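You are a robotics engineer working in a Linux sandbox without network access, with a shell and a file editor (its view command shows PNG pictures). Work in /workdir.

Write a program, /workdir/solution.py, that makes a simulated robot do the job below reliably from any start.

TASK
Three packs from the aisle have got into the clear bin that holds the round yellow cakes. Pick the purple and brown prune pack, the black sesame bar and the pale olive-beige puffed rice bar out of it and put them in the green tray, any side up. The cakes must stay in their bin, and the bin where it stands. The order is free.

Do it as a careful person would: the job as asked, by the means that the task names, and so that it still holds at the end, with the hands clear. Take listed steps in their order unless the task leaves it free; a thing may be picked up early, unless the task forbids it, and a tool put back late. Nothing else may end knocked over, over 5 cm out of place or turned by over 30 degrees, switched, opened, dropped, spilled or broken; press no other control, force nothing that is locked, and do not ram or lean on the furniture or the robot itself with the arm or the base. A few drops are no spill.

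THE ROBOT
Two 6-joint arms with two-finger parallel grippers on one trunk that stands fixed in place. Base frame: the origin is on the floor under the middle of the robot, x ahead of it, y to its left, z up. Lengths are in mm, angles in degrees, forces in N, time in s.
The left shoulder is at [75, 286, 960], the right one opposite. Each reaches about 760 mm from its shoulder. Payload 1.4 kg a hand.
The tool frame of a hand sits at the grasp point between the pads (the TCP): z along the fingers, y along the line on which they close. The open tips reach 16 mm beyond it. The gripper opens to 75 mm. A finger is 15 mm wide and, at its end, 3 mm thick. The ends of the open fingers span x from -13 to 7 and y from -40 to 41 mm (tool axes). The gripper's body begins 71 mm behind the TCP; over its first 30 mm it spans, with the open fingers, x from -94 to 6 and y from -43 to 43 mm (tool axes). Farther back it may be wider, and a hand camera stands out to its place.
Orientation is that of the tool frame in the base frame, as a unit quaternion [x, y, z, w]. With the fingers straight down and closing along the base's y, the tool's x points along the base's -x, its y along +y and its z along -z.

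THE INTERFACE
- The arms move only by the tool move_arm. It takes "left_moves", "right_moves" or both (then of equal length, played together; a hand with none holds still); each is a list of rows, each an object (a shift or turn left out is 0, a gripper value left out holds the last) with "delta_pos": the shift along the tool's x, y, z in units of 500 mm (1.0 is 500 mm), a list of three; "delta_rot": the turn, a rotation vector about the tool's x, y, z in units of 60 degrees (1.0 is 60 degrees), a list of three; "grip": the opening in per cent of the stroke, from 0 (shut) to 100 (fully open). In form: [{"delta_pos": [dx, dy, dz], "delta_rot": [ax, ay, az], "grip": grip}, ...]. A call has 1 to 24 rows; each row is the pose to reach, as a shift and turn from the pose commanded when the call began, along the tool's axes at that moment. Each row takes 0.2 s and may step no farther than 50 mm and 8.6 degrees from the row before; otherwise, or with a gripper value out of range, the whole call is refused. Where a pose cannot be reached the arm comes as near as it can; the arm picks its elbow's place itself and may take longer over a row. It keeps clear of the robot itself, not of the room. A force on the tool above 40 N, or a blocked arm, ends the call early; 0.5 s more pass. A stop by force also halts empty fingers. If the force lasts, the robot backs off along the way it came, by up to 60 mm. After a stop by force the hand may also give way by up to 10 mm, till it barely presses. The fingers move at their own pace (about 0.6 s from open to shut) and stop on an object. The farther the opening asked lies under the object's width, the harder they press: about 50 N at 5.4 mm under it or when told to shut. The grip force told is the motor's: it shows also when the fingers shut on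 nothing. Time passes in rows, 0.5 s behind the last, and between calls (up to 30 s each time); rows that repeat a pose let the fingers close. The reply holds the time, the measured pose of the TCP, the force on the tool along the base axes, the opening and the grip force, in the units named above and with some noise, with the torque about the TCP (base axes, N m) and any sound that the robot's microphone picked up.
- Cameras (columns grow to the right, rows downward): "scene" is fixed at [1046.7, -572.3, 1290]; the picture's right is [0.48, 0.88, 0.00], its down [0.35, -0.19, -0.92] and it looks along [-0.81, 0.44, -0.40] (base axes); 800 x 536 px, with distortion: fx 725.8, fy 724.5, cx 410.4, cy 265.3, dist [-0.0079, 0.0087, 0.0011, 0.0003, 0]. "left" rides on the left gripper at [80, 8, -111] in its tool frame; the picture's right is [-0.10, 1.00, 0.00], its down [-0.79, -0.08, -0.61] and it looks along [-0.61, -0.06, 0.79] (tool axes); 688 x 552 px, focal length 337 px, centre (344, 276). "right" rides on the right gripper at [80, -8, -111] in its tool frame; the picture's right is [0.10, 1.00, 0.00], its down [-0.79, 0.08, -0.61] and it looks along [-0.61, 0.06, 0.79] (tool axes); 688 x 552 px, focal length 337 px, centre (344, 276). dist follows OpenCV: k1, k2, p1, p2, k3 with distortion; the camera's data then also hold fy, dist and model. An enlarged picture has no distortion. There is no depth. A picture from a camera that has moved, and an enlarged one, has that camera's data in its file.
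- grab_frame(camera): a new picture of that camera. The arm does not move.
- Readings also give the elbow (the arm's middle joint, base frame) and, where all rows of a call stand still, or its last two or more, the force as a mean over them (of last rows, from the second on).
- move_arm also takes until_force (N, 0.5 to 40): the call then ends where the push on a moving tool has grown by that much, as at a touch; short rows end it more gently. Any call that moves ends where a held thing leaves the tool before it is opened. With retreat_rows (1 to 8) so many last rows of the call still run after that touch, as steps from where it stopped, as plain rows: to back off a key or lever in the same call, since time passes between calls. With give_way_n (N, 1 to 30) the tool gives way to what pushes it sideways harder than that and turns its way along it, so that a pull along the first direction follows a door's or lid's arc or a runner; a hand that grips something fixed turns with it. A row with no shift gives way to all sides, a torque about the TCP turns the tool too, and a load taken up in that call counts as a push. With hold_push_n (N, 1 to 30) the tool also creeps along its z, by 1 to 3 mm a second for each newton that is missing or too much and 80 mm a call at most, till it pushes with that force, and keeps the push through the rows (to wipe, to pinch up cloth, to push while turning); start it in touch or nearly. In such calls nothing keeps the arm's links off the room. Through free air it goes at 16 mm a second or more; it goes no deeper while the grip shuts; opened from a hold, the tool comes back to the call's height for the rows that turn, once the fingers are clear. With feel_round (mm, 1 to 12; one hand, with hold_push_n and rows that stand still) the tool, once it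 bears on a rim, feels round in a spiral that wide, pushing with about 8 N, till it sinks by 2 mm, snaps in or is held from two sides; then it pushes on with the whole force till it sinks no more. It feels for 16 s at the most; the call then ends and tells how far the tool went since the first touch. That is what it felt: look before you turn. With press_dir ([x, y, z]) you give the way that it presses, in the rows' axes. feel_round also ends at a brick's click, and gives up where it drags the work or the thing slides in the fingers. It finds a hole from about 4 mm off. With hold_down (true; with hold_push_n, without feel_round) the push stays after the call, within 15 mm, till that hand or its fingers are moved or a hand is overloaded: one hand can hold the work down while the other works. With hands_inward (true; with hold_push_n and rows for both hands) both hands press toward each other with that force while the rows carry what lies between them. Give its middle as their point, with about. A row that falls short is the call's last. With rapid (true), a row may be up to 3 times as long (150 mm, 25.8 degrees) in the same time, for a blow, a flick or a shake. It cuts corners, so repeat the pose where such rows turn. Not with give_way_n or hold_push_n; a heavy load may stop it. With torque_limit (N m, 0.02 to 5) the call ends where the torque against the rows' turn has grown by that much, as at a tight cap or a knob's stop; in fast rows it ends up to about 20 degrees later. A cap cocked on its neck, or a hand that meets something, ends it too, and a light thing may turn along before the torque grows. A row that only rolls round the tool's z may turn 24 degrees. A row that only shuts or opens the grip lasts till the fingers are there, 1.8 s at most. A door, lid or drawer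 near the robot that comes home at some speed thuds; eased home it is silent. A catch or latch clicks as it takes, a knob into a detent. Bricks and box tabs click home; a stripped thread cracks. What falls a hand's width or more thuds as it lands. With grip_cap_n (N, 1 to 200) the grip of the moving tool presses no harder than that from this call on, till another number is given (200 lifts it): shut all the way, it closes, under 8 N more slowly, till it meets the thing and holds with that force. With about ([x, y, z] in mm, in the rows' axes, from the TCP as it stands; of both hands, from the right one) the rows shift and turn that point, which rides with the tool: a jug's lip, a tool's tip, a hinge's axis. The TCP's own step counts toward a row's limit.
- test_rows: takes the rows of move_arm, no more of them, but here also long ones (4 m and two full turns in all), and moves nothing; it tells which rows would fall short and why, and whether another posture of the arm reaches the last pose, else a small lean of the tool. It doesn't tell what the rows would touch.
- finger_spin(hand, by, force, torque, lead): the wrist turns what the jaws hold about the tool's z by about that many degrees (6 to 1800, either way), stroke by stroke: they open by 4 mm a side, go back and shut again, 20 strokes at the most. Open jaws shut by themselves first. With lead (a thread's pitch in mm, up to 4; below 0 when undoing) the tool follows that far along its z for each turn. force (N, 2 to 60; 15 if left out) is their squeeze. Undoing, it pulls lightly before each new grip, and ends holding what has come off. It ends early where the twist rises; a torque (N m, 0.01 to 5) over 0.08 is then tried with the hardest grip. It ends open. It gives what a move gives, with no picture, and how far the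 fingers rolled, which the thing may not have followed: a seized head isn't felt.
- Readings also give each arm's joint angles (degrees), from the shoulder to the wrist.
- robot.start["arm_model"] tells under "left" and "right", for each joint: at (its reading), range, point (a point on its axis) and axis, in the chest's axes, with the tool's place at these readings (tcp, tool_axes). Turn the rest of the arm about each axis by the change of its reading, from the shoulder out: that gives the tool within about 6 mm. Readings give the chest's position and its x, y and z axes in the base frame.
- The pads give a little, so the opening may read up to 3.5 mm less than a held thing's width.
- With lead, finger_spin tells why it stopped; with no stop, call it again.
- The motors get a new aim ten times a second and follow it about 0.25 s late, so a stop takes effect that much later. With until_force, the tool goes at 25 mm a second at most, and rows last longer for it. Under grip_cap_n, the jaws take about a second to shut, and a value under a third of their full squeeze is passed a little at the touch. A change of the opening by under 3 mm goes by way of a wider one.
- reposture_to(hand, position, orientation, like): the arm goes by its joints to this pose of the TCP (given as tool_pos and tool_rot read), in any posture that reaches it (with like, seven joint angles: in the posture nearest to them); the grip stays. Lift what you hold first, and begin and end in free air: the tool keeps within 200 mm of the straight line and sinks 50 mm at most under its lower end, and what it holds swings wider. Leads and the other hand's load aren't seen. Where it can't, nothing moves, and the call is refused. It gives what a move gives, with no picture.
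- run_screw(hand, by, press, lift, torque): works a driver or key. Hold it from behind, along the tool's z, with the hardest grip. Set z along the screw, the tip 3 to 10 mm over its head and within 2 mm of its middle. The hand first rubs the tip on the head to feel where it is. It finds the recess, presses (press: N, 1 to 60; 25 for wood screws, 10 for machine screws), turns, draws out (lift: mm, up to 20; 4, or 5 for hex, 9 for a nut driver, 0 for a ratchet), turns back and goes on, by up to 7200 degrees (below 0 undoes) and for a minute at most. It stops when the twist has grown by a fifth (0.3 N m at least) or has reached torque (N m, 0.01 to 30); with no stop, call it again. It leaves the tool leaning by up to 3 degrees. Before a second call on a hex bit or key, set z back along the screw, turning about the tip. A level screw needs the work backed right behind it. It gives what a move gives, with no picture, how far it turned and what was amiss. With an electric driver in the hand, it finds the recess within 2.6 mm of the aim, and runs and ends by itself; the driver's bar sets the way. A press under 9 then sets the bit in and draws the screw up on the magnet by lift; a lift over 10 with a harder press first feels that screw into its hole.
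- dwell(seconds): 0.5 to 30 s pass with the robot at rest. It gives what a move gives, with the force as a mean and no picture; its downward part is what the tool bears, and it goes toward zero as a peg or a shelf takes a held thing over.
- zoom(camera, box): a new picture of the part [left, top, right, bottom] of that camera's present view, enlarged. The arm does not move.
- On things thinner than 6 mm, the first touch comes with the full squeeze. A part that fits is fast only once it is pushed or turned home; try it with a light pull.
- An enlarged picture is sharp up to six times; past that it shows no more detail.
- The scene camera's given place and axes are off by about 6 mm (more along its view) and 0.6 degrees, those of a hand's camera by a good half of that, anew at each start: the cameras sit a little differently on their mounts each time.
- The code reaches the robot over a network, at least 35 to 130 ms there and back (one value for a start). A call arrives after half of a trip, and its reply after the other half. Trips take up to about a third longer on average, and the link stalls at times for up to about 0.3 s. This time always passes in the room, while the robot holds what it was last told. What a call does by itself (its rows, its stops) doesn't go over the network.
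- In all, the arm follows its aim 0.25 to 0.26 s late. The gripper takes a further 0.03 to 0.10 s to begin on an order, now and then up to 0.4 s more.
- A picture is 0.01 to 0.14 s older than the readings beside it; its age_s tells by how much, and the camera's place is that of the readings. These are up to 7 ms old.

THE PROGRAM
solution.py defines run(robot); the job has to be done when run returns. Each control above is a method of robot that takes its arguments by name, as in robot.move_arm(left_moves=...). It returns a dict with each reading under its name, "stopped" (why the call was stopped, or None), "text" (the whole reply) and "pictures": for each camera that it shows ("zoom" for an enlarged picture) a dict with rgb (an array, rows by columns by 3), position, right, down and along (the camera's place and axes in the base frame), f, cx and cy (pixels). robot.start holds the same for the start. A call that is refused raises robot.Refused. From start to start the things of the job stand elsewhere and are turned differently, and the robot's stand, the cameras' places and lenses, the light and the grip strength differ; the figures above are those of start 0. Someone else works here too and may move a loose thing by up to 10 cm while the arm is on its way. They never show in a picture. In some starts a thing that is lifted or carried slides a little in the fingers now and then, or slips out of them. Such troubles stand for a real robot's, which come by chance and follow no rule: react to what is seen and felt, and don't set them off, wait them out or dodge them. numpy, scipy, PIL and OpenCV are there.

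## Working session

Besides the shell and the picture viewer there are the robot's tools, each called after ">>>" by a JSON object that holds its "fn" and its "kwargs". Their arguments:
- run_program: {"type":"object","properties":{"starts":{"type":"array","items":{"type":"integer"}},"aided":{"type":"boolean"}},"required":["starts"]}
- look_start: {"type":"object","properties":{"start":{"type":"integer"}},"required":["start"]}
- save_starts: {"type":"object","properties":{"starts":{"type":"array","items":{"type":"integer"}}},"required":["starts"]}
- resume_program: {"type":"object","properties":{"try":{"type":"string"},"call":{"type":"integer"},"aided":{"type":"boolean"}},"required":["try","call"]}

Start 0 reads:
t: 0.0
left_tool_pos: [264.0, 71.9, 1022.2]
left_tool_rot: [0.002, 1.0, 0.0, 0.004]
left_ft_force: [-0.2, 0.6, 0.1]
left_torque: [-0.03, 0.01, 0.01]
left_opening: 75.0
left_grip_force: 0.1
left_joint angles: [42.7, 14.9, 0.0, 78.0, 86.8, 90.3, 42.6]
left_elbow: [126.5, 238.9, 1214.8]
right_tool_pos: [235.3, -491.6, 1023.3]
right_tool_rot: [0.001, 1.0, -0.006, -0.001]
right_ft_force: [0.2, 0.6, -0.4]
right_torque: [-0.01, -0.01, -0.03]
right_opening: 75.1
right_grip_force: 0.2
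right_joint angles: [-40.8, 4.5, 0.0, 90.1, 85.0, 90.6, -40.7]
right_elbow: [89.6, -327.6, 1220.8]
chest position: [0.2, -0.0, 960.0]
chest axes: [[1.0, -0.0002, 0.0], [0.0002, 1.0, 0.0], [0.0, 0.0, 1.0]]
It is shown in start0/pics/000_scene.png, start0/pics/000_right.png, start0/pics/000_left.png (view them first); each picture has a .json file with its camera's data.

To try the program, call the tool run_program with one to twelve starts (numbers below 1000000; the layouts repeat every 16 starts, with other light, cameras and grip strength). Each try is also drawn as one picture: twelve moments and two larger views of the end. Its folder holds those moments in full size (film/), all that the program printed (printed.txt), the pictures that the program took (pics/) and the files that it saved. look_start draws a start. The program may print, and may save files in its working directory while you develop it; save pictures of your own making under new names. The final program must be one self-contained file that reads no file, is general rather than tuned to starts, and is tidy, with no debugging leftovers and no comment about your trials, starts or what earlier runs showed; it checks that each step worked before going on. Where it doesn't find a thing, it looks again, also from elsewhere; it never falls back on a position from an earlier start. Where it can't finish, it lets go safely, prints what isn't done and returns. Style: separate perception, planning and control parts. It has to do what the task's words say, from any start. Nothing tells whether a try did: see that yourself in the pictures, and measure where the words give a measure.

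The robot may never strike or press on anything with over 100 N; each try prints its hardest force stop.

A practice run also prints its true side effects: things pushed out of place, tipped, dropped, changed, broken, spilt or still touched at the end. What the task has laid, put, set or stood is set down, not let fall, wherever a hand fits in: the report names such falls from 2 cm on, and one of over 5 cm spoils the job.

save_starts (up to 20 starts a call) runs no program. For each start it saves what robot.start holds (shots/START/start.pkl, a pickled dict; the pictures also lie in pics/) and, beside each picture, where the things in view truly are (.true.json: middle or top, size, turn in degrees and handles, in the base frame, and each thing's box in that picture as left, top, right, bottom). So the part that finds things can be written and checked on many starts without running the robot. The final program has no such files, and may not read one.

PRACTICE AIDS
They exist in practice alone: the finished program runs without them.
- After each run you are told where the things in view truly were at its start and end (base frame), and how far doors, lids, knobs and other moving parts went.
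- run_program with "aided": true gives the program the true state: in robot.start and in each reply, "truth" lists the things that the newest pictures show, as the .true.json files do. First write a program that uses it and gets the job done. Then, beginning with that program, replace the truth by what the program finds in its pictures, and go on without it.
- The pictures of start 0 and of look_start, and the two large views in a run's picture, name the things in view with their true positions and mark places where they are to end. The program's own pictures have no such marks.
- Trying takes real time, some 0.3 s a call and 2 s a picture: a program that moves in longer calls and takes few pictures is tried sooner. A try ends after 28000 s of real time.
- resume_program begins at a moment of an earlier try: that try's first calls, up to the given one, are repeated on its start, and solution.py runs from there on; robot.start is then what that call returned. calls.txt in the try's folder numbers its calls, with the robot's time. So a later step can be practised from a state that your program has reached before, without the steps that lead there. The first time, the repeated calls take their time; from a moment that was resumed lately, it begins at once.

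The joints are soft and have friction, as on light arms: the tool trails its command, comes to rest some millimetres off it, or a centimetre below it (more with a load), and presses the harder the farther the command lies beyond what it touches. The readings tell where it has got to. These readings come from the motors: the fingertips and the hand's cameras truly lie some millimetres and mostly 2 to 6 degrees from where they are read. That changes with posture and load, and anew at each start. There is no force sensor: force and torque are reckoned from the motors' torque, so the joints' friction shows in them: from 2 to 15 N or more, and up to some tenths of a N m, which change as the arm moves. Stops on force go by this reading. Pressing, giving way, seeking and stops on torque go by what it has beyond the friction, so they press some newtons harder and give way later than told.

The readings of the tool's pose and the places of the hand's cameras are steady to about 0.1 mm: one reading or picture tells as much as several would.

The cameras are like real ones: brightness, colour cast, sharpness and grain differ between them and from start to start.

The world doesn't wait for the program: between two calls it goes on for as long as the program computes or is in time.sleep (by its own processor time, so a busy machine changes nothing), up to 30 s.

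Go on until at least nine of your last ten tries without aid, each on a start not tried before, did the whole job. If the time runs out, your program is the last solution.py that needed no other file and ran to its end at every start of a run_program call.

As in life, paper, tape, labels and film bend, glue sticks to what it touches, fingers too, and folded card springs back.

```bash
cd /workdir; ls -laR . | head -50; cat start0/pics/*.json; nproc; free -g; python3 -c "import cv2, scipy, numpy; print(cv2.__version__, scipy.__version__, numpy.__version__)"; pip list 2>/dev/null
```

```text
.:
total 16
drwxr-xr-x  4 agent agent 4096 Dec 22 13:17 .
drwxr-xr-x 22 root  root  4096 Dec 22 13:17 ..
drwxr-xr-x  2 agent agent 4096 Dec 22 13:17 pics
drwxr-xr-x  3 agent agent 4096 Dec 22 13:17 start0

./pics:
total 8
drwxr-xr-x 2 agent agent 4096 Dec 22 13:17 .
drwxr-xr-x 4 agent agent 4096 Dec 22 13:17 ..

./start0:
total 12
drwxr-xr-x 3 agent agent 4096 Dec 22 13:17 .
drwxr-xr-x 4 agent agent 4096 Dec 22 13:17 ..
drwxr-xr-x 2 agent agent 4096 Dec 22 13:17 pics

./start0/pics:
total 1476
drwxr-xr-x 2 agent agent   4096 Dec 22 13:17 .
drwxr-xr-x 3 agent agent   4096 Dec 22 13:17 ..
-rw-r--r-- 1 agent agent    196 Jan  1  1970 000_left.json
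-rw-r--r-- 1 agent agent 465331 Jan  1  1970 000_left.png
-rw-r--r-- 1 agent agent    197 Jan  1  1970 000_right.json
-rw-r--r-- 1 agent agent 503859 Jan  1  1970 000_right.png
-rw-r--r-- 1 agent agent    274 Jan  1  1970 000_scene.json
-rw-r--r-- 1 agent agent 512509 Jan  1  1970 000_scene.png
{"position": [183.3, 80.0, 1132.6], "right": [0.1015, 0.9948, -0.001], "down": [0.7822, -0.0792, 0.6181], "along": [0.6148, -0.0635, -0.7861], "f": 336.6, "cx": 344.0, "cy": 276.0, "age_s": 0.106}{"position": [155.9, -497.9, 1134.1], "right": [-0.0957, 0.9953, -0.0142], "down": [0.7889, 0.0845, 0.6086], "along": [0.607, 0.0471, -0.7933], "f": 336.6, "cx": 344.0, "cy": 276.0, "age_s": 0.106}{"position": [1046.7, -572.3, 1290.0], "right": [0.4767, 0.879, 0.0], "down": [0.3479, -0.1887, -0.9184], "along": [-0.8073, 0.4378, -0.3957], "f": 725.8, "cx": 410.4, "cy": 265.3, "fy": 724.5, "dist": [-0.0079, 0.0087, 0.0011, 0.0003, 0], "model": "radial", "age_s": 0.093}2
               total        used        free      shared  buff/cache   available
Mem:               3           0           3           0           0           3
Swap:              0           0           0
4.12.0 1.16.1 2.3.5
```

View /workdir/start0/pics/000_scene.png

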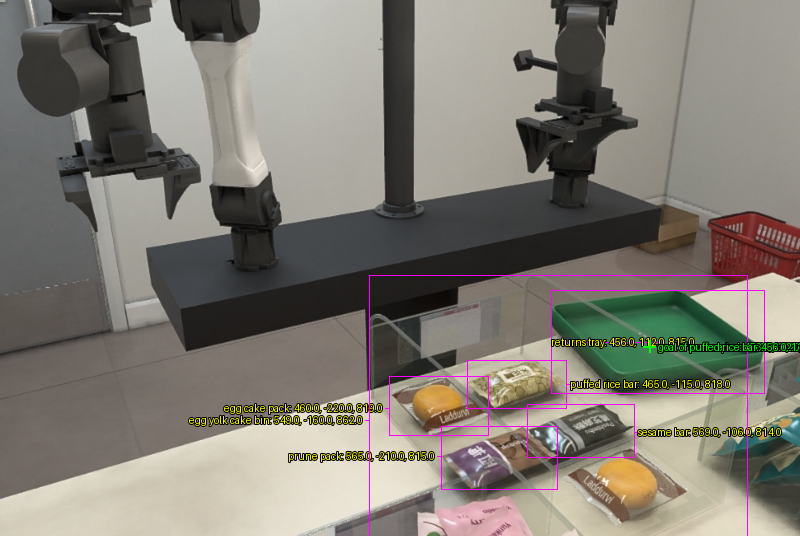

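View /workdir/start0/pics/000_right.png

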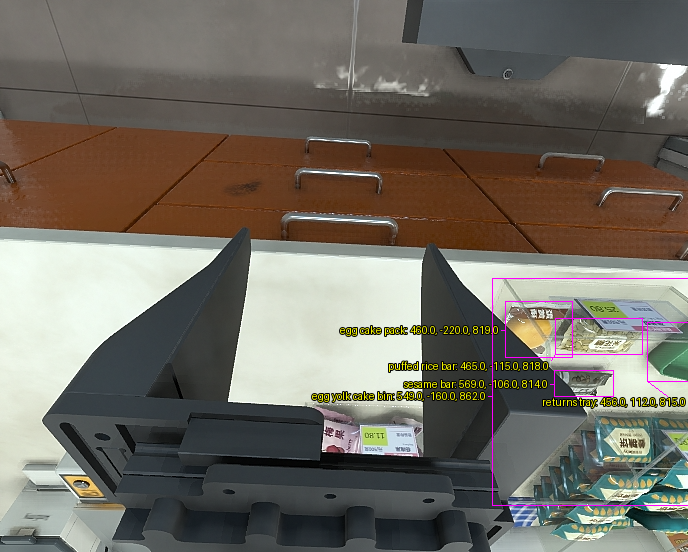

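View /workdir/start0/pics/000_left.png

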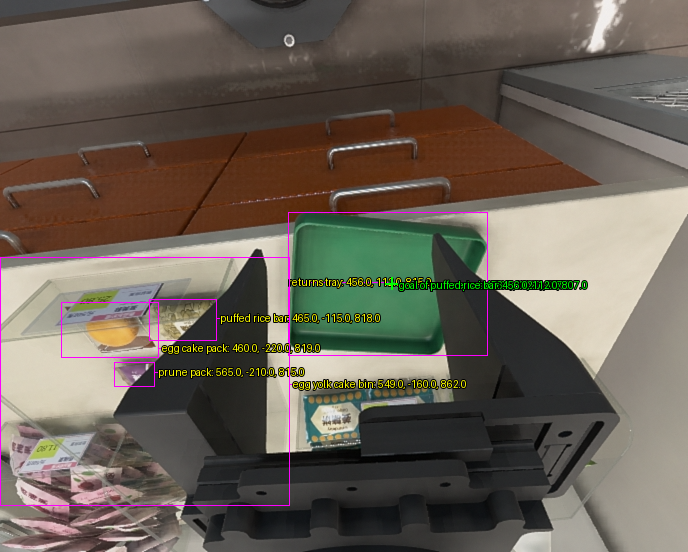

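>>> {"fn": "save_starts", "kwargs": {"starts": [0,1,2,3,4,5,6,7,8,9,10,11,12,13,14,15]}}

```text
shots/0: start.pkl, pics/000_scene.true.json, pics/000_right.true.json, pics/000_left.true.json
shots/1: start.pkl, pics/000_scene.true.json, pics/000_right.true.json, pics/000_left.true.json
shots/2: start.pkl, pics/000_scene.true.json, pics/000_right.true.json, pics/000_left.true.json
shots/3: start.pkl, pics/000_scene.true.json, pics/000_right.true.json, pics/000_left.true.json
shots/4: start.pkl, pics/000_scene.true.json, pics/000_right.true.json, pics/000_left.true.json
shots/5: start.pkl, pics/000_scene.true.json, pics/000_right.true.json, pics/000_left.true.json
shots/6: start.pkl, pics/000_scene.true.json, pics/000_right.true.json, pics/000_left.true.json
shots/7: start.pkl, pics/000_scene.true.json, pics/000_right.true.json, pics/000_left.true.json
shots/8: start.pkl, pics/000_scene.true.json, pics/000_right.true.json, pics/000_left.true.json
shots/9: start.pkl, pics/000_scene.true.json, pics/000_right.true.json, pics/000_left.true.json
shots/10: start.pkl, pics/000_scene.true.json, pics/000_right.true.json, pics/000_left.true.json
shots/11: start.pkl, pics/000_scene.true.json, pics/000_right.true.json, pics/000_left.true.json
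shots/12: start.pkl, pics/000_scene.true.json, pics/000_right.true.json, pics/000_left.true.json
shots/13: start.pkl, pics/000_scene.true.json, pics/000_right.true.json, pics/000_left.true.json
shots/14: start.pkl, pics/000_scene.true.json, pics/000_right.true.json, pics/000_left.true.json
shots/15: start.pkl, pics/000_scene.true.json, pics/000_right.true.json, pics/000_left.true.json
```

```bash
cd /workdir; ls -R shots/0; cat shots/0/pics/000_scene.true.json; echo; python3 -c "
import pickle, numpy as np
d=pickle.load(open('shots/0/start.pkl','rb'))
for k,v in d.items():
    if k=='pictures':
        for c,p in v.items(): print(c,{a:(b if a!='rgb' else (b.shape,b.dtype)) for a,b in p.items()})
    else: print(k,repr(v))
"; python3 --version; python3 -c "import sklearn" ; python3 -c "import torch"; python3 -c "import matplotlib"; which gcc g++ cc
```

```text
shots/0:
pics
start.pkl

shots/0/pics:
000_left.json
000_left.png
000_left.true.json
000_right.json
000_right.png
000_right.true.json
000_scene.json
000_scene.png
000_scene.true.json
{"time_s": 0.0, "things": [{"name": "prune pack", "centre": [565.0, -210.0, 815.0], "size": [104.0, 56.0, 22.0], "yaw": -90.0, "tilt": 0, "foot_top_z": [804.0, 826.0], "box": [441, 426, 557, 489]}, {"name": "returns tray", "centre": [456.0, 112.0, 815.0], "size": [210.0, 190.0, 30.0], "yaw": 76.0, "tilt": 0, "foot_top_z": [800.0, 830.0], "box": [551, 290, 764, 393]}, {"name": "sesame bar", "centre": [569.0, -106.0, 814.0], "size": [104.0, 52.0, 21.0], "yaw": -90.0, "tilt": 0, "foot_top_z": [804.0, 825.0], "box": [527, 404, 634, 457]}, {"name": "puffed rice bar", "centre": [465.0, -115.0, 818.0], "size": [104.0, 58.0, 28.0], "yaw": -90.0, "tilt": 0, "foot_top_z": [804.0, 832.0], "box": [467, 360, 566, 408]}, {"name": "egg cake pack", "centre":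 [460.0, -220.0, 819.0], "size": [96.0, 74.0, 30.0], "yaw": 0.0, "tilt": 0, "foot_top_z": [804.0, 834.0], "box": [389, 376, 488, 435]}, {"name": "egg yolk cake bin", "centre": [549.0, -160.0, 862.0], "size": [220.0, 323.0, 125.0], "yaw": -90.0, "tilt": 0, "foot_top_z": [800.0, 925.0], "box": [369, 275, 747, 542]}]}
stopped None
text 't: 0.0\nleft_tool_pos: [264.0, 71.9, 1022.2]\nleft_tool_rot: [0.002, 1.0, 0.0, 0.004]\nleft_ft_force: [-0.2, 0.6, 0.1]\nleft_torque: [-0.03, 0.01, 0.01]\nleft_opening: 75.0\nleft_grip_force: 0.1\nleft_joint angles: [42.7, 14.9, 0.0, 78.0, 86.8, 90.3, 42.6]\nleft_elbow: [126.5, 238.9, 1214.8]\nright_tool_pos: [235.3, -491.6, 1023.3]\nright_tool_rot: [0.001, 1.0, -0.006, -0.001]\nright_ft_force: [0.2, 0.6, -0.4]\nright_torque: [-0.01, -0.01, -0.03]\nright_opening: 75.1\nright_grip_force: 0.2\nright_joint angles: [-40.8, 4.5, 0.0, 90.1, 85.0, 90.6, -40.7]\nright_elbow: [89.6, -327.6, 1220.8]\nchest position: [0.2, -0.0, 960.0]\nchest axes: [[1.0, -0.0002, 0.0], [0.0002, 1.0, 0.0], [0.0, 0.0, 1.0]]'
t 0.0
left_tool_pos [264.0, 71.9, 1022.2]
left_tool_rot [0.002, 1.0, 0.0, 0.004]
left_ft_force [-0.2, 0.6, 0.1]
left_torque [-0.03, 0.01, 0.01]
left_opening 75.0
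left_grip_force 0.1
left_joint angles [42.7, 14.9, 0.0, 78.0, 86.8, 90.3, 42.6]
left_elbow [126.5, 238.9, 1214.8]
right_tool_pos [235.3, -491.6, 1023.3]
right_tool_rot [0.001, 1.0, -0.006, -0.001]
right_ft_force [0.2, 0.6, -0.4]
right_torque [-0.01, -0.01, -0.03]
right_opening 75.1
right_grip_force 0.2
right_joint angles [-40.8, 4.5, 0.0, 90.1, 85.0, 90.6, -40.7]
right_elbow [89.6, -327.6, 1220.8]
chest position [0.2, -0.0, 960.0]
chest axes [[1.0, -0.0002, 0.0], [0.0002, 1.0, 0.0], [0.0, 0.0, 1.0]]
scene {'position': array([1046.7, -572.3, 1290. ]), 'right': array([0.4767, 0.879 , 0.    ]), 'down': array([ 0.3479, -0.1887, -0.9184]), 'along': array([-0.8073,  0.4378, -0.3957]), 'f': 725.8, 'cx': 410.4, 'cy': 265.3, 'fy': 724.5, 'dist': array([-0.0079,  0.0087,  0.0011,  0.0003,  0.    ]), 'model': 'radial', 'age_s': 0.093, 'rgb': ((536, 800, 3), dtype('uint8'))}
right {'position': array([ 155.9, -497.9, 1134.1]), 'right': array([-0.0957,  0.9953, -0.0142]), 'down': array([0.7889, 0.0845, 0.6086]), 'along': array([ 0.607 ,  0.0471, -0.7933]), 'f': 336.6, 'cx': 344.0, 'cy': 276.0, 'age_s': 0.106, 'rgb': ((552, 688, 3), dtype('uint8'))}
left {'position': array([ 183.3,   80. , 1132.6]), 'right': array([ 0.1015,  0.9948, -0.001 ]), 'down': array([ 0.7822, -0.0792,  0.6181]), 'along': array([ 0.6148, -0.0635, -0.7861]), 'f': 336.6, 'cx': 344.0, 'cy': 276.0, 'age_s': 0.106, 'rgb': ((552, 688, 3), dtype('uint8'))}
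arm_model {'left': {'at': [42.73, 14.86, 0.0, 78.01, 86.75, 90.31, 42.57], 'range': [[-148.0, 173.0], [-88.0, 118.0], [0.0, 0.0], [2.0, 175.0], [-88.0, 88.0], [2.0, 178.0], [-118.0, 118.0]], 'point': [[60.0, 300.0, -40.9], [74.7, 286.4, 0.0], [74.7, 286.4, 0.0], [124.4, 240.5, 255.2], [306.3, 72.4, 302.8], [335.7, 45.3, 229.1], [307.0, 72.0, 193.5]], 'axis': [[0.0, 0.0, -1.0], [0.6786, 0.7345, 0.0], [0.0, 0.0, 0.0], [0.6786, 0.7345, 0.0], [0.6786, 0.7345, 0.0], [0.7345, -0.6786, 0.0066], [-0.0085, 0.0006, 1.0]], 'slides': [False, False, False, False, False, False, False], 'tcp': [264.1, 72.1, 62.2], 'tool_axes': [[-1.0, 0.0028, -0.0085], [0.0028, 1.0, -0.0005], [0.0085, -0.0006, -1.0]]}, 'right': {'at': [-40.75, 4.47, 0.0, 90.11, 85.02, 90.64, -40.72], 'range': [[-148.0, 173.0], [-88.0, 118.0], [0.0, 0.0], [2.0, 175.0], [-88.0, 88.0], [2.0, 178.0], [-118.0, 118.0]], 'point': [[60.0, -300.0, -40.9], [75.2, -313.0, 0.0], [75.2, -313.0, 0.0], [90.7, -326.5, 263.2], [279.4, -489.0, 303.4], [309.7, -515.1, 229.7], [279.7, -489.8, 194.2]], 'axis': [[0.0, 0.0, 1.0], [0.6528, 0.7575, 0.0], [0.0, 0.0, 0.0], [0.6528, 0.7575, 0.0], [0.6528, 0.7575, 0.0], [-0.7575, 0.6528, -0.007], [-0.0021, -0.013, -0.9999]], 'slides': [False, False, False, False, False, False, False], 'tcp': [235.4, -491.5, 63.3], 'tool_axes': [[-1.0, 0.0007, 0.002], [0.0007, 0.9999, -0.013], [-0.0021, -0.013, -0.9999]]}}
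Python 3.13.15Traceback (most recent call last):
  File "<string>", line 1, in <module>
    import sklearn
ModuleNotFoundError: No module named 'sklearn'
Traceback (most recent call last):
  File "<string>", line 1, in <module>
    import torch
ModuleNotFoundError: No module named 'torch'
Traceback (most recent call last):
  File "<string>", line 1, in <module>
    import matplotlib
ModuleNotFoundError: No module named 'matplotlib'
which: no gcc in (/usr/local/sbin:/usr/local/bin:/usr/sbin:/usr/bin:/sbin:/bin)
which: no g++ in (/usr/local/sbin:/usr/local/bin:/usr/sbin:/usr/bin:/sbin:/bin)
which: no cc in (/usr/local/sbin:/usr/local/bin:/usr/sbin:/usr/bin:/sbin:/bin)
```

```bash
cd /workdir; python3 -c "
import json,pickle
for s in range(16):
    d=pickle.load(open(f'shots/{s}/start.pkl','rb'))
    print('==',s,d['left_tool_pos'],d['right_tool_pos'],d['chest position'], d['pictures']['scene']['position'],d['pictures']['scene']['rgb'].shape,d['pictures']['scene']['f'],d['pictures']['left']['f'],d['pictures']['left']['rgb'].shape)
    seen={}
    for c in ['scene','left','right']:
        t=json.load(open(f'shots/{s}/pics/000_{c}.true.json'))
        for o in (t['things'] if isinstance(t,dict) and 'things' in t else t):
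            seen.setdefault(o['name'] if isinstance(o,dict) else o,o)
    for n,o in seen.items(): print('  ',o)
" | cut -c1-250 | head -150
```

```text
== 0 [264.0, 71.9, 1022.2] [235.3, -491.6, 1023.3] [0.2, -0.0, 960.0] [1046.7 -572.3 1290. ] (536, 800, 3) 725.8 336.6 (552, 688, 3)
   {'name': 'prune pack', 'centre': [565.0, -210.0, 815.0], 'size': [104.0, 56.0, 22.0], 'yaw': -90.0, 'tilt': 0, 'foot_top_z': [804.0, 826.0], 'box': [441, 426, 557, 489]}
   {'name': 'returns tray', 'centre': [456.0, 112.0, 815.0], 'size': [210.0, 190.0, 30.0], 'yaw': 76.0, 'tilt': 0, 'foot_top_z': [800.0, 830.0], 'box': [551, 290, 764, 393]}
   {'name': 'sesame bar', 'centre': [569.0, -106.0, 814.0], 'size': [104.0, 52.0, 21.0], 'yaw': -90.0, 'tilt': 0, 'foot_top_z': [804.0, 825.0], 'box': [527, 404, 634, 457]}
   {'name': 'puffed rice bar', 'centre': [465.0, -115.0, 818.0], 'size': [104.0, 58.0, 28.0], 'yaw': -90.0, 'tilt': 0, 'foot_top_z': [804.0, 832.0], 'box': [467, 360, 566, 408]}
   {'name': 'egg cake pack', 'centre': [460.0, -220.0, 819.0], 'size': [96.0, 74.0, 30.0], 'yaw': 0.0, 'tilt': 0, 'foot_top_z': [804.0, 834.0], 'box': [389, 376, 488, 435]}
   {'name': 'egg yolk cake bin', 'centre': [549.0, -160.0, 862.0], 'size': [220.0, 323.0, 125.0], 'yaw': -90.0, 'tilt': 0, 'foot_top_z': [800.0, 925.0], 'box': [369, 275, 747, 542]}
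== 1 [257.6, 87.7, 1021.8] [236.8, -491.2, 1020.2] [0.0, 0.1, 960.1] [ 961.7  376.9 1296.8] (536, 800, 3) 725.8 336.6 (552, 688, 3)
   {'name': 'prune pack', 'centre': [515.0, -210.0, 815.0], 'size': [104.0, 56.0, 22.0], 'yaw': -90.0, 'tilt': 0, 'foot_top_z': [804.0, 826.0], 'box': [151, 344, 249, 396]}
   {'name': 'returns tray', 'centre': [401.0, 153.0, 815.0], 'size': [210.0, 190.0, 30.0], 'yaw': 0.0, 'tilt': 0, 'foot_top_z': [800.0, 830.0], 'box': [405, 344, 657, 538]}
   {'name': 'sesame bar', 'centre': [519.0, -106.0, 814.0], 'size': [104.0, 52.0, 21.0], 'yaw': -90.0, 'tilt': 0, 'foot_top_z': [804.0, 825.0], 'box': [213, 375, 317, 431]}
   {'name': 'puffed rice bar', 'centre': [415.0, -115.0, 818.0], 'size': [104.0, 58.0, 28.0], 'yaw': -90.0, 'tilt': 0, 'foot_top_z': [804.0, 832.0], 'box': [272, 329, 370, 377]}
   {'name': 'egg cake pack', 'centre': [410.0, -220.0, 819.0], 'size': [96.0, 74.0, 30.0], 'yaw': 0.0, 'tilt': 0, 'foot_top_z': [804.0, 834.0], 'box': [209, 301, 306, 349]}
   {'name': 'egg yolk cake bin', 'centre': [499.0, -160.0, 862.0], 'size': [220.0, 323.0, 125.0], 'yaw': -90.0, 'tilt': 0, 'foot_top_z': [800.0, 925.0], 'box': [29, 228, 401, 497]}
   {'name': 'ginger biscuit pack', 'centre': [656.0, 139.0, 878.0], 'size': [104.0, 74.0, 32.0], 'yaw': -88.0, 'tilt': 4, 'foot_top_z': [859.0, 897.0], 'box': [291, 487, 462, 542]}
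   {'name': 'bayberry sachet', 'centre': [640.0, -462.0, 849.0], 'size': [68.0, 92.0, 16.0], 'yaw': 173.0, 'tilt': 40, 'foot_top_z': [811.0, 887.0]}
== 2 [257.8, 86.6, 1022.0] [241.1, -486.3, 1019.6] [0.3, 0.1, 959.9] [-240.9 -600.4 1263.7] (536, 800, 3) 725.8 336.6 (552, 688, 3)
   {'name': 'prune pack', 'centre': [565.0, -210.0, 815.0], 'size': [104.0, 56.0, 22.0], 'yaw': -90.0, 'tilt': 0, 'foot_top_z': [804.0, 826.0], 'box': [467, 361, 553, 396]}
   {'name': 'returns tray', 'centre': [485.0, 160.0, 815.0], 'size': [210.0, 190.0, 30.0], 'yaw': -94.0, 'tilt': 0, 'foot_top_z': [800.0, 830.0], 'box': [179, 298, 287, 384]}
   {'name': 'sesame bar', 'centre': [569.0, -106.0, 814.0], 'size': [104.0, 52.0, 21.0], 'yaw': -90.0, 'tilt': 0, 'foot_top_z': [804.0, 825.0], 'box': [405, 344, 486, 375]}
   {'name': 'puffed rice bar', 'centre': [465.0, -115.0, 818.0], 'size': [104.0, 58.0, 28.0], 'yaw': -90.0, 'tilt': 0, 'foot_top_z': [804.0, 832.0], 'box': [435, 379, 453, 404]}
   {'name': 'egg cake pack', 'centre': [460.0, -220.0, 819.0], 'size': [96.0, 74.0, 30.0], 'yaw': 0.0, 'tilt': 0, 'foot_top_z': [804.0, 834.0], 'box': [433, 386, 521, 436]}
   {'name': 'egg yolk cake bin', 'centre': [549.0, -160.0, 862.0], 'size': [220.0, 323.0, 125.0], 'yaw': -90.0, 'tilt': 0, 'foot_top_z': [800.0, 925.0], 'box': [376, 255, 596, 462]}
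== 3 [268.1, 73.7, 1021.8] [295.1, -163.0, 1024.3] [-0.2, -0.0, 959.9] [ 999.8 -309.7 1316.1] (536, 800, 3) 721.6 336.6 (552, 688, 3)
   {'name': 'prune pack', 'centre': [515.0, -160.0, 815.0], 'size': [104.0, 56.0, 22.0], 'yaw': -90.0, 'tilt': 0, 'foot_top_z': [804.0, 826.0], 'box': [254, 453, 380, 532]}
   {'name': 'returns tray', 'centre': [424.0, 196.0, 815.0], 'size': [210.0, 190.0, 30.0], 'yaw': -70.0, 'tilt': 0, 'foot_top_z': [800.0, 830.0], 'box': [456, 278, 678, 423]}
   {'name': 'sesame bar', 'centre': [519.0, -56.0, 814.0], 'size': [104.0, 52.0, 21.0], 'yaw': -90.0, 'tilt': 0, 'foot_top_z': [804.0, 825.0], 'box': [358, 425, 478, 494]}
   {'name': 'puffed rice bar', 'centre': [415.0, -65.0, 818.0], 'size': [104.0, 58.0, 28.0], 'yaw': -90.0, 'tilt': 0, 'foot_top_z': [804.0, 832.0], 'box': [312, 370, 422, 429]}
   {'name': 'egg cake pack', 'centre': [410.0, -170.0, 819.0], 'size': [96.0, 74.0, 30.0], 'yaw': 0.0, 'tilt': 0, 'foot_top_z': [804.0, 834.0], 'box': [224, 387, 321, 462]}
   {'name': 'egg yolk cake bin', 'centre': [499.0, -110.0, 862.0], 'size': [220.0, 323.0, 125.0], 'yaw': -90.0, 'tilt': 0, 'foot_top_z': [800.0, 925.0], 'box': [195, 279, 568, 542]}
   {'name': 'ginger biscuit pack', 'centre': [639.0, 84.0, 834.0], 'size': [104.0, 74.0, 32.0], 'yaw': -91.0, 'tilt': 44, 'foot_top_z': [797.0, 872.0], 'box': [552, 451, 657, 503]}
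   {'name': 'bayberry sachet', 'centre': [666.0, -301.0, 880.0], 'size': [68.0, 92.0, 16.0], 'yaw': 61.0, 'tilt': 4, 'foot_top_z': [870.0, 891.0]}
== 4 [268.3, 54.1, 1021.0] [315.7, -235.8, 1021.3] [-0.2, 0.1, 960.1] [ 748.3  217.2 2059.5] (536, 800, 3) 725.8 336.6 (552, 688, 3)
   {'name': 'prune pack', 'centre': [515.0, -210.0, 815.0], 'size': [104.0, 56.0, 22.0], 'yaw': -90.0, 'tilt': 0, 'foot_top_z': [804.0, 826.0], 'box': [240, 291, 304, 344]}
   {'name': 'returns tray', 'centre': [429.0, 147.0, 815.0], 'size': [210.0, 190.0, 30.0], 'yaw': -150.0, 'tilt': 0, 'foot_top_z': [800.0, 830.0], 'box': [415, 316, 528, 438]}
   {'name': 'sesame bar', 'centre': [519.0, -106.0, 814.0], 'size': [104.0, 52.0, 21.0], 'yaw': -90.0, 'tilt': 0, 'foot_top_z': [804.0, 825.0], 'box': [287, 321, 349, 374]}
   {'name': 'puffed rice bar', 'centre': [415.0, -115.0, 818.0], 'size': [104.0, 58.0, 28.0], 'yaw': -90.0, 'tilt': 0, 'foot_top_z': [804.0, 832.0], 'box': [314, 271, 376, 324]}
   {'name': 'egg cake pack', 'centre': [410.0, -220.0, 819.0], 'size': [96.0, 74.0, 30.0], 'yaw': 0.0, 'tilt': 0, 'foot_top_z': [804.0, 834.0], 'box': [268, 238, 330, 297]}
   {'name': 'egg yolk cake bin', 'centre': [499.0, -160.0, 862.0], 'size': [220.0, 323.0, 125.0], 'yaw': -90.0, 'tilt': 0, 'foot_top_z': [800.0, 925.0], 'box': [178, 206, 398, 434]}
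   {'name': 'bayberry sachet', 'centre': [666.0, -351.0, 880.0], 'size': [68.0, 92.0, 16.0], 'yaw': 61.0, 'tilt': 4, 'foot_top_z': [870.0, 891.0], 'box': [111, 308, 178, 347]}
   {'name': 'ginger biscuit pack', 'centre': [639.0, 34.0, 834.0], 'size': [104.0, 74.0, 32.0], 'yaw': -91.0, 'tilt': 44, 'foot_top_z': [797.0, 872.0], 'box': [312, 419, 382, 476]}
== 5 [303.0, 137.7, 1021.8] [251.3, -476.8, 1020.4] [0.1, 0.1, 959.9] [ 910.  -684.6 1279.3] (536, 800, 3) 725.8 336.6 (552, 688, 3)
   {'name': 'prune pack', 'centre': [515.0, -160.0, 815.0], 'size': [104.0, 56.0, 22.0], 'yaw': -90.0, 'tilt': 0, 'foot_top_z': [804.0, 826.0], 'box': [494, 407, 597, 471]}
   {'name': 'returns tray', 'centre': [437.0, 153.0, 815.0], 'size': [210.0, 190.0, 30.0], 'yaw': -165.0, 'tilt': 0, 'foot_top_z': [800.0, 830.0], 'box': [552, 277, 740, 382]}
   {'name': 'sesame bar', 'centre': [519.0, -56.0, 814.0], 'size': [104.0, 52.0, 21.0], 'yaw': -90.0, 'tilt': 0, 'foot_top_z': [804.0, 825.0], 'box': [561, 378, 652, 431]}
   {'name': 'puffed rice bar', 'centre': [415.0, -65.0, 818.0], 'size': [104.0, 58.0, 28.0], 'yaw': -90.0, 'tilt': 0, 'foot_top_z': [804.0, 832.0], 'box': [487, 346, 576, 394]}
   {'name': 'egg yolk cake bin', 'centre': [499.0, -110.0, 862.0], 'size': [220.0, 323.0, 125.0], 'yaw': -90.0, 'tilt': 0, 'foot_top_z': [800.0, 925.0], 'box': [396, 265, 772, 509]}
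   {'name': 'ginger biscuit pack', 'centre': [656.0, 189.0, 878.0], 'size': [104.0, 74.0, 32.0], 'yaw': -88.0, 'tilt': 4, 'foot_top_z': [859.0, 897.0], 'box': [783, 309, 823, 350]}
   {'name': 'egg cake pack', 'centre': [410.0, -170.0, 819.0], 'size': [96.0, 74.0, 30.0], 'yaw': 0.0, 'tilt': 0, 'foot_top_z': [804.0, 834.0], 'box': [418, 369, 521, 426]}
   {'name': 'bayberry sachet', 'centre': [640.0, -412.0, 849.0], 'size': [68.0, 92.0, 16.0], 'yaw': 173.0, 'tilt': 40, 'foot_top_z': [811.0, 887.0]}
   {'name': 'matcha wafer pack', 'centre': [640.0, 325.0, 831.0], 'size': [102.0, 66.0, 24.0], 'yaw': -89.0, 'tilt': 46, 'foot_top_z': [799.0, 863.0]}
   {'name': 'top left bench drawer', 'centre': [536.0, 200.0, 657.0], 'handles': [[326.0, 200.0, 690.0]], 'moves': 'slides', 'axis': [-1.0, 0.0, 0.0], 'now': 0.0, 'shut_open': [0.0, 400.0]}
== 6 [254.6, 102.1, 1021.0] [253.4, -475.2, 1019.9] [0.1, -0.1, 959.9] [ 898.4 -755.2 1305.9] (536, 800, 3) 725.8 336.6 (552, 688, 3)
   {'name': 'prune pack', 'centre': [565.0, -160.0, 815.0], 'size': [104.0, 56.0, 22.0], 'yaw': -90.0, 'tilt': 0, 'foot_top_z': [804.0, 826.0], 'box': [517, 400, 611, 464]}
   {'name': 'returns tray', 'centre': [517.0, 148.0, 815.0], 'size': [210.0, 190.0, 30.0], 'yaw': 103.0, 'tilt': 0, 'foot_top_z': [800.0, 830.0], 'box': [568, 274, 738, 380]}
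   {'name': 'sesame bar', 'centre': [569.0, -56.0, 814.0], 'size': [104.0, 52.0, 21.0], 'yaw': -90.0, 'tilt': 0, 'foot_top_z': [804.0, 825.0], 'box': [574, 369, 656, 421]}
   {'name': 'puffed rice bar', 'centre': [465.0, -65.0, 818.0], 'size': [104.0, 58.0, 28.0], 'yaw': -90.0, 'tilt': 0, 'foot_top_z': [804.0, 832.0], 'box': [496, 340, 580, 389]}
   {'name': 'egg cake pack', 'centre': [460.0, -170.0, 819.0], 'size': [96.0, 74.0, 30.0], 'yaw': 0.0, 'tilt': 0, 'foot_top_z': [804.0, 834.0], 'box': [434, 368, 536, 424]}
   {'name': 'egg yolk cake bin', 'centre': [549.0, -110.0, 862.0], 'size': [220.0, 323.0, 125.0], 'yaw': -90.0, 'tilt': 0, 'foot_top_z': [800.0, 925.0], 'box': [413, 263, 773, 490]}
== 7 [305.7, 298.0, 1020.9] [274.4, -189.5, 1021.2] [-0.1, -0.0, 960.2] [ 997.5 -536.1 1131. ] (536, 800, 3) 725.8 336.6 (552, 688, 3)
   {'name': 'prune pack', 'centre': [565.0, -210.0, 815.0], 'size': [104.0, 56.0, 22.0], 'yaw': -90.0, 'tilt': 0, 'foot_top_z': [804.0, 826.0], 'box': [299, 471, 442, 530]}
   {'name': 'returns tray', 'centre': [499.0, 125.0, 815.0], 'size': [210.0, 190.0, 30.0], 'yaw': 126.0, 'tilt': 0, 'foot_top_z': [800.0, 830.0], 'box': [474, 339, 660, 439]}
   {'name': 'sesame bar', 'centre': [569.0, -106.0, 814.0], 'size': [104.0, 52.0, 21.0], 'yaw': -90.0, 'tilt': 0, 'foot_top_z': [804.0, 825.0], 'box': [404, 440, 527, 498]}
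   {'name': 'puffed rice bar', 'centre': [465.0, -115.0, 818.0], 'size': [104.0, 58.0, 28.0], 'yaw': -90.0, 'tilt': 0, 'foot_top_z': [804.0, 832.0], 'box': [328, 405, 445, 456]}
   {'name': 'egg cake pack', 'centre': [460.0, -220.0, 819.0], 'size': [96.0, 74.0, 30.0], 'yaw': 0.0, 'tilt': 0, 'foot_top_z': [804.0, 834.0], 'box': [231, 428, 356, 490]}
   {'name': 'egg yolk cake bin', 'centre': [549.0, -160.0, 862.0], 'size': [220.0, 323.0, 125.0], 'yaw': -90.0, 'tilt': 0, 'foot_top_z': [800.0, 925.0], 'box': [203, 305, 651, 542]}
   {'name': 'matcha wafer pack', 'centre': [690.0, 275.0, 831.0], 'size': [102.0, 66.0, 24.0], 'yaw': -89.0, 'tilt': 46, 'foot_top_z': [799.0, 863.0], 'box': [781, 364, 823, 405]}
== 8 [265.9, 66.4, 1021.9] [320.1, -228.8, 1021.4] [0.1, -0.0, 960.2] [ 984.8 -527.7 1164.4] (536, 800, 3) 725.8 336.6 (552, 688, 3)
   {'name': 'prune pack', 'centre': [565.0, -210.0, 815.0], 'size': [104.0, 56.0, 22.0], 'yaw': -90.0, 'tilt': 0, 'foot_top_z': [804.0, 826.0], 'box': [337, 472, 478, 542]}
   {'name': 'returns tray', 'centre': [475.0, 82.0, 815.0], 'size': [210.0, 190.0, 30.0], 'yaw': 170.0, 'tilt': 0, 'foot_top_z': [800.0, 830.0], 'box': [450, 330, 689, 448]}
   {'name': 'sesame bar', 'centre': [569.0, -106.0, 814.0], 'size': [104.0, 52.0, 21.0], 'yaw': -90.0, 'tilt': 0, 'foot_top_z': [804.0, 825.0], 'box': [442, 440, 564, 502]}
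   {'name': 'puffed rice bar', 'centre': [465.0, -115.0, 818.0], 'size': [104.0, 58.0, 28.0], 'yaw': -90.0, 'tilt': 0, 'foot_top_z': [804.0, 832.0], 'box': [366, 402, 481, 455]}
   {'name': 'egg cake pack', 'centre': [460.0, -220.0, 819.0], 'size': [96.0, 74.0, 30.0], 'yaw': 0.0, 'tilt': 0, 'foot_top_z': [804.0, 834.0], 'box': [272, 425, 394, 491]}
   {'name': 'egg yolk cake bin', 'centre': [549.0, -160.0, 862.0], 'size': [220.0, 323.0, 125.0], 'yaw': -90.0, 'tilt': 0, 'foot_top_z': [800.0, 925.0], 'box': [244, 302, 691, 542]}
   {'name': 'bayberry sachet', 'centre': [716.0, -351.0, 880.0], 'size': [68.0, 92.0, 16.0], 'yaw': 61.0, 'tilt': 4, 'foot_top_z': [870.0, 891.0]}
== 9 [305.9, 299.6, 1022.1] [317.0, -234.4, 1021.2] [-0.1, 0.1, 960.0] [ 878.6 -575.5 1291.8] (536, 800, 3) 619.4 336.6 (552, 688, 3)
   {'name': 'prune pack', 'centre': [565.0, -210.0, 815.0], 'size': [104.0, 56.0, 22.0], 'yaw': -90.0, 'tilt': 0, 'foot_top_z': [804.0, 826.0], 'box': [386, 407, 490, 485]}
   {'name': 'returns tray', 'centre': [483.0, 108.0, 815.0], 'size': [210.0, 190.0, 30.0], 'yaw': 170.0, 'tilt': 0, 'foot_top_z': [800.0, 830.0], 'box': [449, 252, 637, 365]}
   {'name': 'sesame bar', 'centre': [569.0, -106.0, 814.0], 'size': [104.0, 52.0, 21.0], 'yaw': -90.0, 'tilt': 0, 'foot_top_z': [804.0, 825.0], 'box': [455, 369, 544, 433]}
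   {'name': 'puffed rice bar', 'centre': [465.0, -115.0, 818.0], 'size': [104.0, 58.0, 28.0], 'yaw': -90.0, 'tilt': 0, 'foot_top_z': [804.0, 832.0], 'box': [384, 337, 473, 394]}
   {'name': 'egg cake pack', 'centre': [460.0, -220.0, 819.0], 'size': [96.0, 74.0, 30.0], 'yaw': 0.0, 'tilt': 0, 'foot_top_z': [804.0, 834.0], 'box': [315, 369, 416, 437]}
   {'name': 'egg yolk cake bin', 'centre': [549.0, -160.0, 862.0], 'size': [220.0, 323.0, 125.0], 'yaw': -90.0, 'tilt': 0, 'foot_top_z': [800.0, 925.0], 'box': [288, 260, 653, 542]}
   {'name': 'matcha wafer pack', 'centre': [690.0, 275.0, 831.0], 'size': [102.0, 66.0, 24.0], 'yaw': -89.0, 'tilt': 46, 'foot_top_z': [799.0, 863.0], 'box': [718, 281, 759, 304]}
   {'name': 'bayberry sachet', 'centre': [716.0, -351.0, 880.0], 'size': [68.0, 92.0, 16.0], 'yaw': 61.0, 'tilt': 4, 'foot_top_z': [870.0, 891.0], 'box': [411, 534, 453, 542]}
== 10 [262.1, 73.9, 1022.4] [296.4, -160.3, 1024.6] [0.0, 0.1, 960.1] [ 983.4 -410.1 1293.3] (536, 800, 3) 642.6 336.6 (552, 688, 3)
   {'name': 'prune pack', 'centre': [565.0, -160.0, 815.0], 'size': [104.0, 56.0, 22.0], 'yaw': -90.0, 'tilt': 0, 'foot_top_z': [804.0, 826.0], 'box': [323, 412, 439, 488]}
   {'name': 'returns tray', 'centre': [470.0, 124.0, 815.0], 'size': [210.0, 190.0, 30.0], 'yaw': 93.0, 'tilt': 0, 'foot_top_z': [800.0, 830.0], 'box': [424, 261, 632, 389]}
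   {'name': 'sesame bar', 'centre': [569.0, -56.0, 814.0], 'size': [104.0, 52.0, 21.0], 'yaw': -90.0, 'tilt': 0, 'foot_top_z': [804.0, 825.0], 'box': [413, 381, 517, 444]}
   {'name': 'puffed rice bar', 'centre': [465.0, -65.0, 818.0], 'size': [104.0, 58.0, 28.0], 'yaw': -90.0, 'tilt': 0, 'foot_top_z': [804.0, 832.0], 'box': [356, 337, 454, 393]}
   {'name': 'egg cake pack', 'centre': [460.0, -170.0, 819.0], 'size': [96.0, 74.0, 30.0], 'yaw': 0.0, 'tilt': 0, 'foot_top_z': [804.0, 834.0], 'box': [278, 359, 375, 429]}
   {'name': 'egg yolk cake bin', 'centre': [549.0, -110.0, 862.0], 'size': [220.0, 323.0, 125.0], 'yaw': -90.0, 'tilt': 0, 'foot_top_z': [800.0, 925.0], 'box': [250, 255, 619, 542]}
== 11 [248.1, 112.0, 1021.5] [254.9, -472.0, 1020.6] [-0.1, -0.2, 959.9] [ 949.3 -641.  1298.6] (536, 800, 3) 725.8 336.6 (552, 688, 3)
   {'name': 'prune pack', 'centre': [515.0, -160.0, 815.0], 'size': [104.0, 56.0, 22.0], 'yaw': -90.0, 'tilt': 0, 'foot_top_z': [804.0, 826.0], 'box': [462, 436, 570, 499]}
   {'name': 'returns tray', 'centre': [435.0, 196.0, 815.0], 'size': [210.0, 190.0, 30.0], 'yaw': 119.0, 'tilt': 0, 'foot_top_z': [800.0, 830.0], 'box': [573, 297, 730, 401]}
   {'name': 'sesame bar', 'centre': [519.0, -56.0, 814.0], 'size': [104.0, 52.0, 21.0], 'yaw': -90.0, 'tilt': 0, 'foot_top_z': [804.0, 825.0], 'box': [536, 409, 631, 462]}
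   {'name': 'puffed rice bar', 'centre': [415.0, -65.0, 818.0], 'size': [104.0, 58.0, 28.0], 'yaw': -90.0, 'tilt': 0, 'foot_top_z': [804.0, 832.0], 'box': [467, 373, 559, 421]}
   {'name': 'egg yolk cake bin', 'centre': [499.0, -110.0, 862.0], 'size': [220.0, 323.0, 125.0], 'yaw': -90.0, 'tilt': 0, 'foot_top_z': [800.0, 925.0], 'box': [375, 292, 745, 542]}
   {'name': 'egg cake pack', 'centre': [410.0, -170.0, 819.0], 'size': [96.0, 74.0, 30.0], 'yaw': 0.0, 'tilt': 0, 'foot_top_z': [804.0, 834.0], 'box': [396, 394, 498, 452]}
   {'name': 'bayberry sachet', 'centre': [640.0, -412.0, 849.0], 'size': [68.0, 92.0, 16.0], 'yaw': 173.0, 'tilt': 40, 'foot_top_z': [811.0, 887.0]}
   {'name': 'ginger biscuit pack', 'centre': [639.0, 84.0, 834.0], 'size': [104.0, 74.0, 32.0], 'yaw': -91.0, 'tilt': 44, 'foot_top_z': [797.0, 872.0], 'box': [702, 402, 780, 449]}
== 12 [264.1, 71.4, 1022.0] [240.8, -488.8, 1019.5] [-0.1, 0.2, 959.9] [ 892.7 -747.6 1311. ] (536, 800, 3) 725.8 336.6 (552, 688, 3)
   {'name': 'prune pack', 'centre': [565.0, -210.0, 815.0], 'size': [104.0, 56.0, 22.0], 'yaw': -90.0, 'tilt': 0, 'foot_top_z': [804.0, 826.0], 'box': [502, 400, 604, 471]}
   {'name': 'returns tray', 'centre': [482.0, 157.0, 815.0], 'size': [210.0, 190.0, 30.0], 'yaw': -55.0, 'tilt': 0, 'foot_top_z': [800.0, 830.0], 'box': [585, 249, 741, 342]}
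   {'name': 'sesame bar', 'centre': [569.0, -106.0, 814.0], 'size': [104.0, 52.0, 21.0], 'yaw': -90.0, 'tilt': 0, 'foot_top_z': [804.0, 825.0], 'box': [565, 366, 654, 424]}
   {'name': 'puffed rice bar', 'centre': [465.0, -115.0, 818.0], 'size': [104.0, 58.0, 28.0], 'yaw': -90.0, 'tilt': 0, 'foot_top_z': [804.0, 832.0], 'box': [486, 335, 576, 387]}
   {'name': 'egg cake pack', 'centre': [460.0, -220.0, 819.0], 'size': [96.0, 74.0, 30.0], 'yaw': 0.0, 'tilt': 0, 'foot_top_z': [804.0, 834.0], 'box': [418, 363, 524, 426]}
   {'name': 'egg yolk cake bin', 'centre': [549.0, -160.0, 862.0], 'size': [220.0, 323.0, 125.0], 'yaw': -90.0, 'tilt': 0, 'foot_top_z': [800.0, 925.0], 'box': [395, 252, 779, 511]}
== 13 [263.1, 74.9, 1021.7] [242.8, -486.4, 1020.9] [0.1, 0.1, 960.1] [ 878.7 -740.5 1236.6] (536, 800, 3) 725.8 336.6 (552, 688, 3)
   {'name': 'prune pack', 'centre': [515.0, -210.0, 815.0], 'size': [104.0, 56.0, 22.0], 'yaw': -90.0, 'tilt': 0, 'foot_top_z': [804.0, 826.0], 'box': [477, 410, 582, 473]}
   {'name': 'returns tray', 'centre': [449.0, 204.0, 815.0], 'size': [210.0, 190.0, 30.0], 'yaw': 7.0, 'tilt': 0, 'foot_top_z': [800.0, 830.0], 'box': [571, 266, 756, 357]}
   {'name': 'sesame bar', 'centre': [519.0, -106.0, 814.0], 'size': [104.0, 52.0, 21.0], 'yaw': -90.0, 'tilt': 0, 'foot_top_z': [804.0, 825.0], 'box': [543, 379, 635, 431]}
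   {'name': 'puffed rice bar', 'centre': [415.0, -115.0, 818.0], 'size': [104.0, 58.0, 28.0], 'yaw': -90.0, 'tilt': 0, 'foot_top_z': [804.0, 832.0], 'box': [464, 351, 555, 398]}
   {'name': 'egg cake pack', 'centre': [410.0, -220.0, 819.0], 'size': [96.0, 74.0, 30.0], 'yaw': 0.0, 'tilt': 0, 'foot_top_z': [804.0, 834.0], 'box': [394, 377, 503, 433]}
   {'name': 'egg yolk cake bin', 'centre': [499.0, -160.0, 862.0], 'size': [220.0, 323.0, 125.0], 'yaw': -90.0, 'tilt': 0, 'foot_top_z': [800.0, 925.0], 'box': [370, 267, 754, 497]}
   {'name': 'ginger biscuit pack', 'centre': [639.0, 34.0, 834.0], 'size': [104.0, 74.0, 32.0], 'yaw': -91.0, 'tilt': 44, 'foot_top_z': [797.0, 872.0], 'box': [706, 355, 784, 408]}
   {'name': 'bayberry sachet', 'centre': [640.0, -462.0, 849.0], 'size': [68.0, 92.0, 16.0], 'yaw': 173.0, 'tilt': 40, 'foot_top_z': [811.0, 887.0]}
== 14 [259.9, 81.8, 1022.8] [316.9, -235.4, 1021.6] [0.1, 0.1, 960.0] [ 501.8 -758.5 1179.9] (536, 800, 3) 667.9 336.6 (552, 688, 3)
   {'name': 'prune pack', 'centre': [515.0, -210.0, 815.0], 'size': [104.0, 56.0, 22.0], 'yaw': -90.0, 'tilt': 0, 'foot_top_z': [804.0, 826.0], 'box': [515, 422, 583, 496]}
   {'name': 'returns tray', 'centre': [447.0, 142.0, 815.0], 'size': [210.0, 190.0, 30.0], 'yaw': -36.0, 'tilt': 0, 'foot_top_z': [800.0, 830.0], 'box': [412, 269, 604, 359]}
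   {'name': 'sesame bar', 'centre': [519.0, -106.0, 814.0], 'size': [104.0, 52.0, 21.0], 'yaw': -90.0, 'tilt': 0, 'foot_top_z': [804.0, 825.0], 'box': [528, 376, 582, 430]}
   {'name': 'puffed rice bar', 'centre': [415.0, -115.0, 818.0], 'size': [104.0, 58.0, 28.0], 'yaw': -90.0, 'tilt': 0, 'foot_top_z': [804.0, 832.0], 'box': [422, 368, 489, 422]}
   {'name': 'egg cake pack', 'centre': [410.0, -220.0, 819.0], 'size': [96.0, 74.0, 30.0], 'yaw': 0.0, 'tilt': 0, 'foot_top_z': [804.0, 834.0], 'box': [377, 417, 490, 475]}
   {'name': 'egg yolk cake bin', 'centre': [499.0, -160.0, 862.0], 'size': [220.0, 323.0, 125.0], 'yaw': -90.0, 'tilt': 0, 'foot_top_z': [800.0, 925.0], 'box': [347, 277, 758, 537]}
   {'name': 'bayberry sachet', 'centre': [666.0, -351.0, 880.0], 'size': [68.0, 92.0, 16.0], 'yaw': 61.0, 'tilt': 4, 'foot_top_z': [870.0, 891.0], 'box': [701, 476, 823, 542]}
   {'name': 'ginger biscuit pack', 'centre': [639.0, 34.0, 834.0], 'size': [104.0, 74.0, 32.0], 'yaw': -91.0, 'tilt': 44, 'foot_top_z': [797.0, 872.0], 'box': [631, 307, 691, 376]}
== 15 [300.0, 140.1, 1021.1] [249.2, -475.1, 1018.1] [0.0, -0.1, 960.1] [1003.8 -588.6 1276.9] (536, 800, 3) 725.8 336.6 (552, 688, 3)
   {'name': 'prune pack', 'centre': [515.0, -160.0, 815.0], 'size': [104.0, 56.0, 22.0], 'yaw': -90.0, 'tilt': 0, 'foot_top_z': [804.0, 826.0], 'box': [464, 424, 575, 483]}
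   {'name': 'returns tray', 'centre': [448.0, 141.0, 815.0], 'size': [210.0, 190.0, 30.0], 'yaw': 162.0, 'tilt': 0, 'foot_top_z': [800.0, 830.0], 'box': [566, 307, 768, 413]}
   {'name': 'sesame bar', 'centre': [519.0, -56.0, 814.0], 'size': [104.0, 52.0, 21.0], 'yaw': -90.0, 'tilt': 0, 'foot_top_z': [804.0, 825.0], 'box': [544, 401, 644, 451]}
   {'name': 'puffed rice bar', 'centre': [415.0, -65.0, 818.0], 'size': [104.0, 58.0, 28.0], 'yaw': -90.0, 'tilt': 0, 'foot_top_z': [804.0, 832.0], 'box': [480, 363, 575, 409]}
   {'name': 'egg yolk cake bin', 'centre': [499.0, -110.0, 862.0], 'size': [220.0, 323.0, 125.0], 'yaw': -90.0, 'tilt': 0, 'foot_top_z': [800.0, 925.0], 'box': [387, 282, 754, 539]}
   {'name': 'egg cake pack', 'centre': [410.0, -170.0, 819.0], 'size': [96.0, 74.0, 30.0], 'yaw': 0.0, 'tilt': 0, 'foot_top_z': [804.0, 834.0], 'box': [407, 381, 506, 435]}
   {'name': 'ginger biscuit pack', 'centre': [656.0, 189.0, 878.0], 'size': [104.0, 74.0, 32.0], 'yaw': -88.0, 'tilt': 4, 'foot_top_z': [859.0, 897.0], 'box': [791, 353, 823, 383]}
   {'name': 'bayberry sachet', 'centre': [640.0, -412.0, 849.0], 'size': [68.0, 92.0, 16.0], 'yaw': 173.0, 'tilt': 40, 'foot_top_z': [811.0, 887.0]}
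   {'name': 'top left bench drawer', 'centre': [536.0, 200.0, 657.0], 'handles': [[326.0, 200.0, 690.0]], 'moves': 'slides', 'axis': [-1.0, 0.0, 0.0], 'now': 0.0, 'shut_open': [0.0, 400.0]}
```

```bash
cd /workdir; mkdir -p dev; cat > dev/mont.py <<'E'
import cv2, numpy as np, sys
def montage(ims, cols, w, labels=None):
    out=[]
    h=max(int(i.shape[0]*w/i.shape[1]) for i in ims)
    for k,i in enumerate(ims):
        r=cv2.resize(i,(w,int(i.shape[0]*w/i.shape[1])),interpolation=cv2.INTER_AREA)
        c=np.zeros((h,w,3),np.uint8); c[:r.shape[0]]=r
        if labels: cv2.putText(c,str(labels[k]),(4,16),0,0.5,(0,0,0),3);cv2.putText(c,str(labels[k]),(4,16),0,0.5,(0,255,255),1)
        out.append(c)
    while len(out)%cols: out.append(np.zeros_like(out[0]))
    return np.vstack([np.hstack(out[i:i+cols]) for i in range(0,len(out),cols)])
if __name__=='__main__':
    o,cols,w=sys.argv[1],int(sys.argv[2]),int(sys.argv[3]); fs=sys.argv[4:]
    cv2.imwrite(o,montage([cv2.imread(f) for f in fs],cols,w,['/'.join(f.replace('/pics','').split('/')[-2:]) for f in fs]))
E
python3 dev/mont.py /tmp/m.jpg 4 500 $(for s in $(seq 0 15); do echo shots/$s/pics/000_scene.png; done)
```

```text
(no output)
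```

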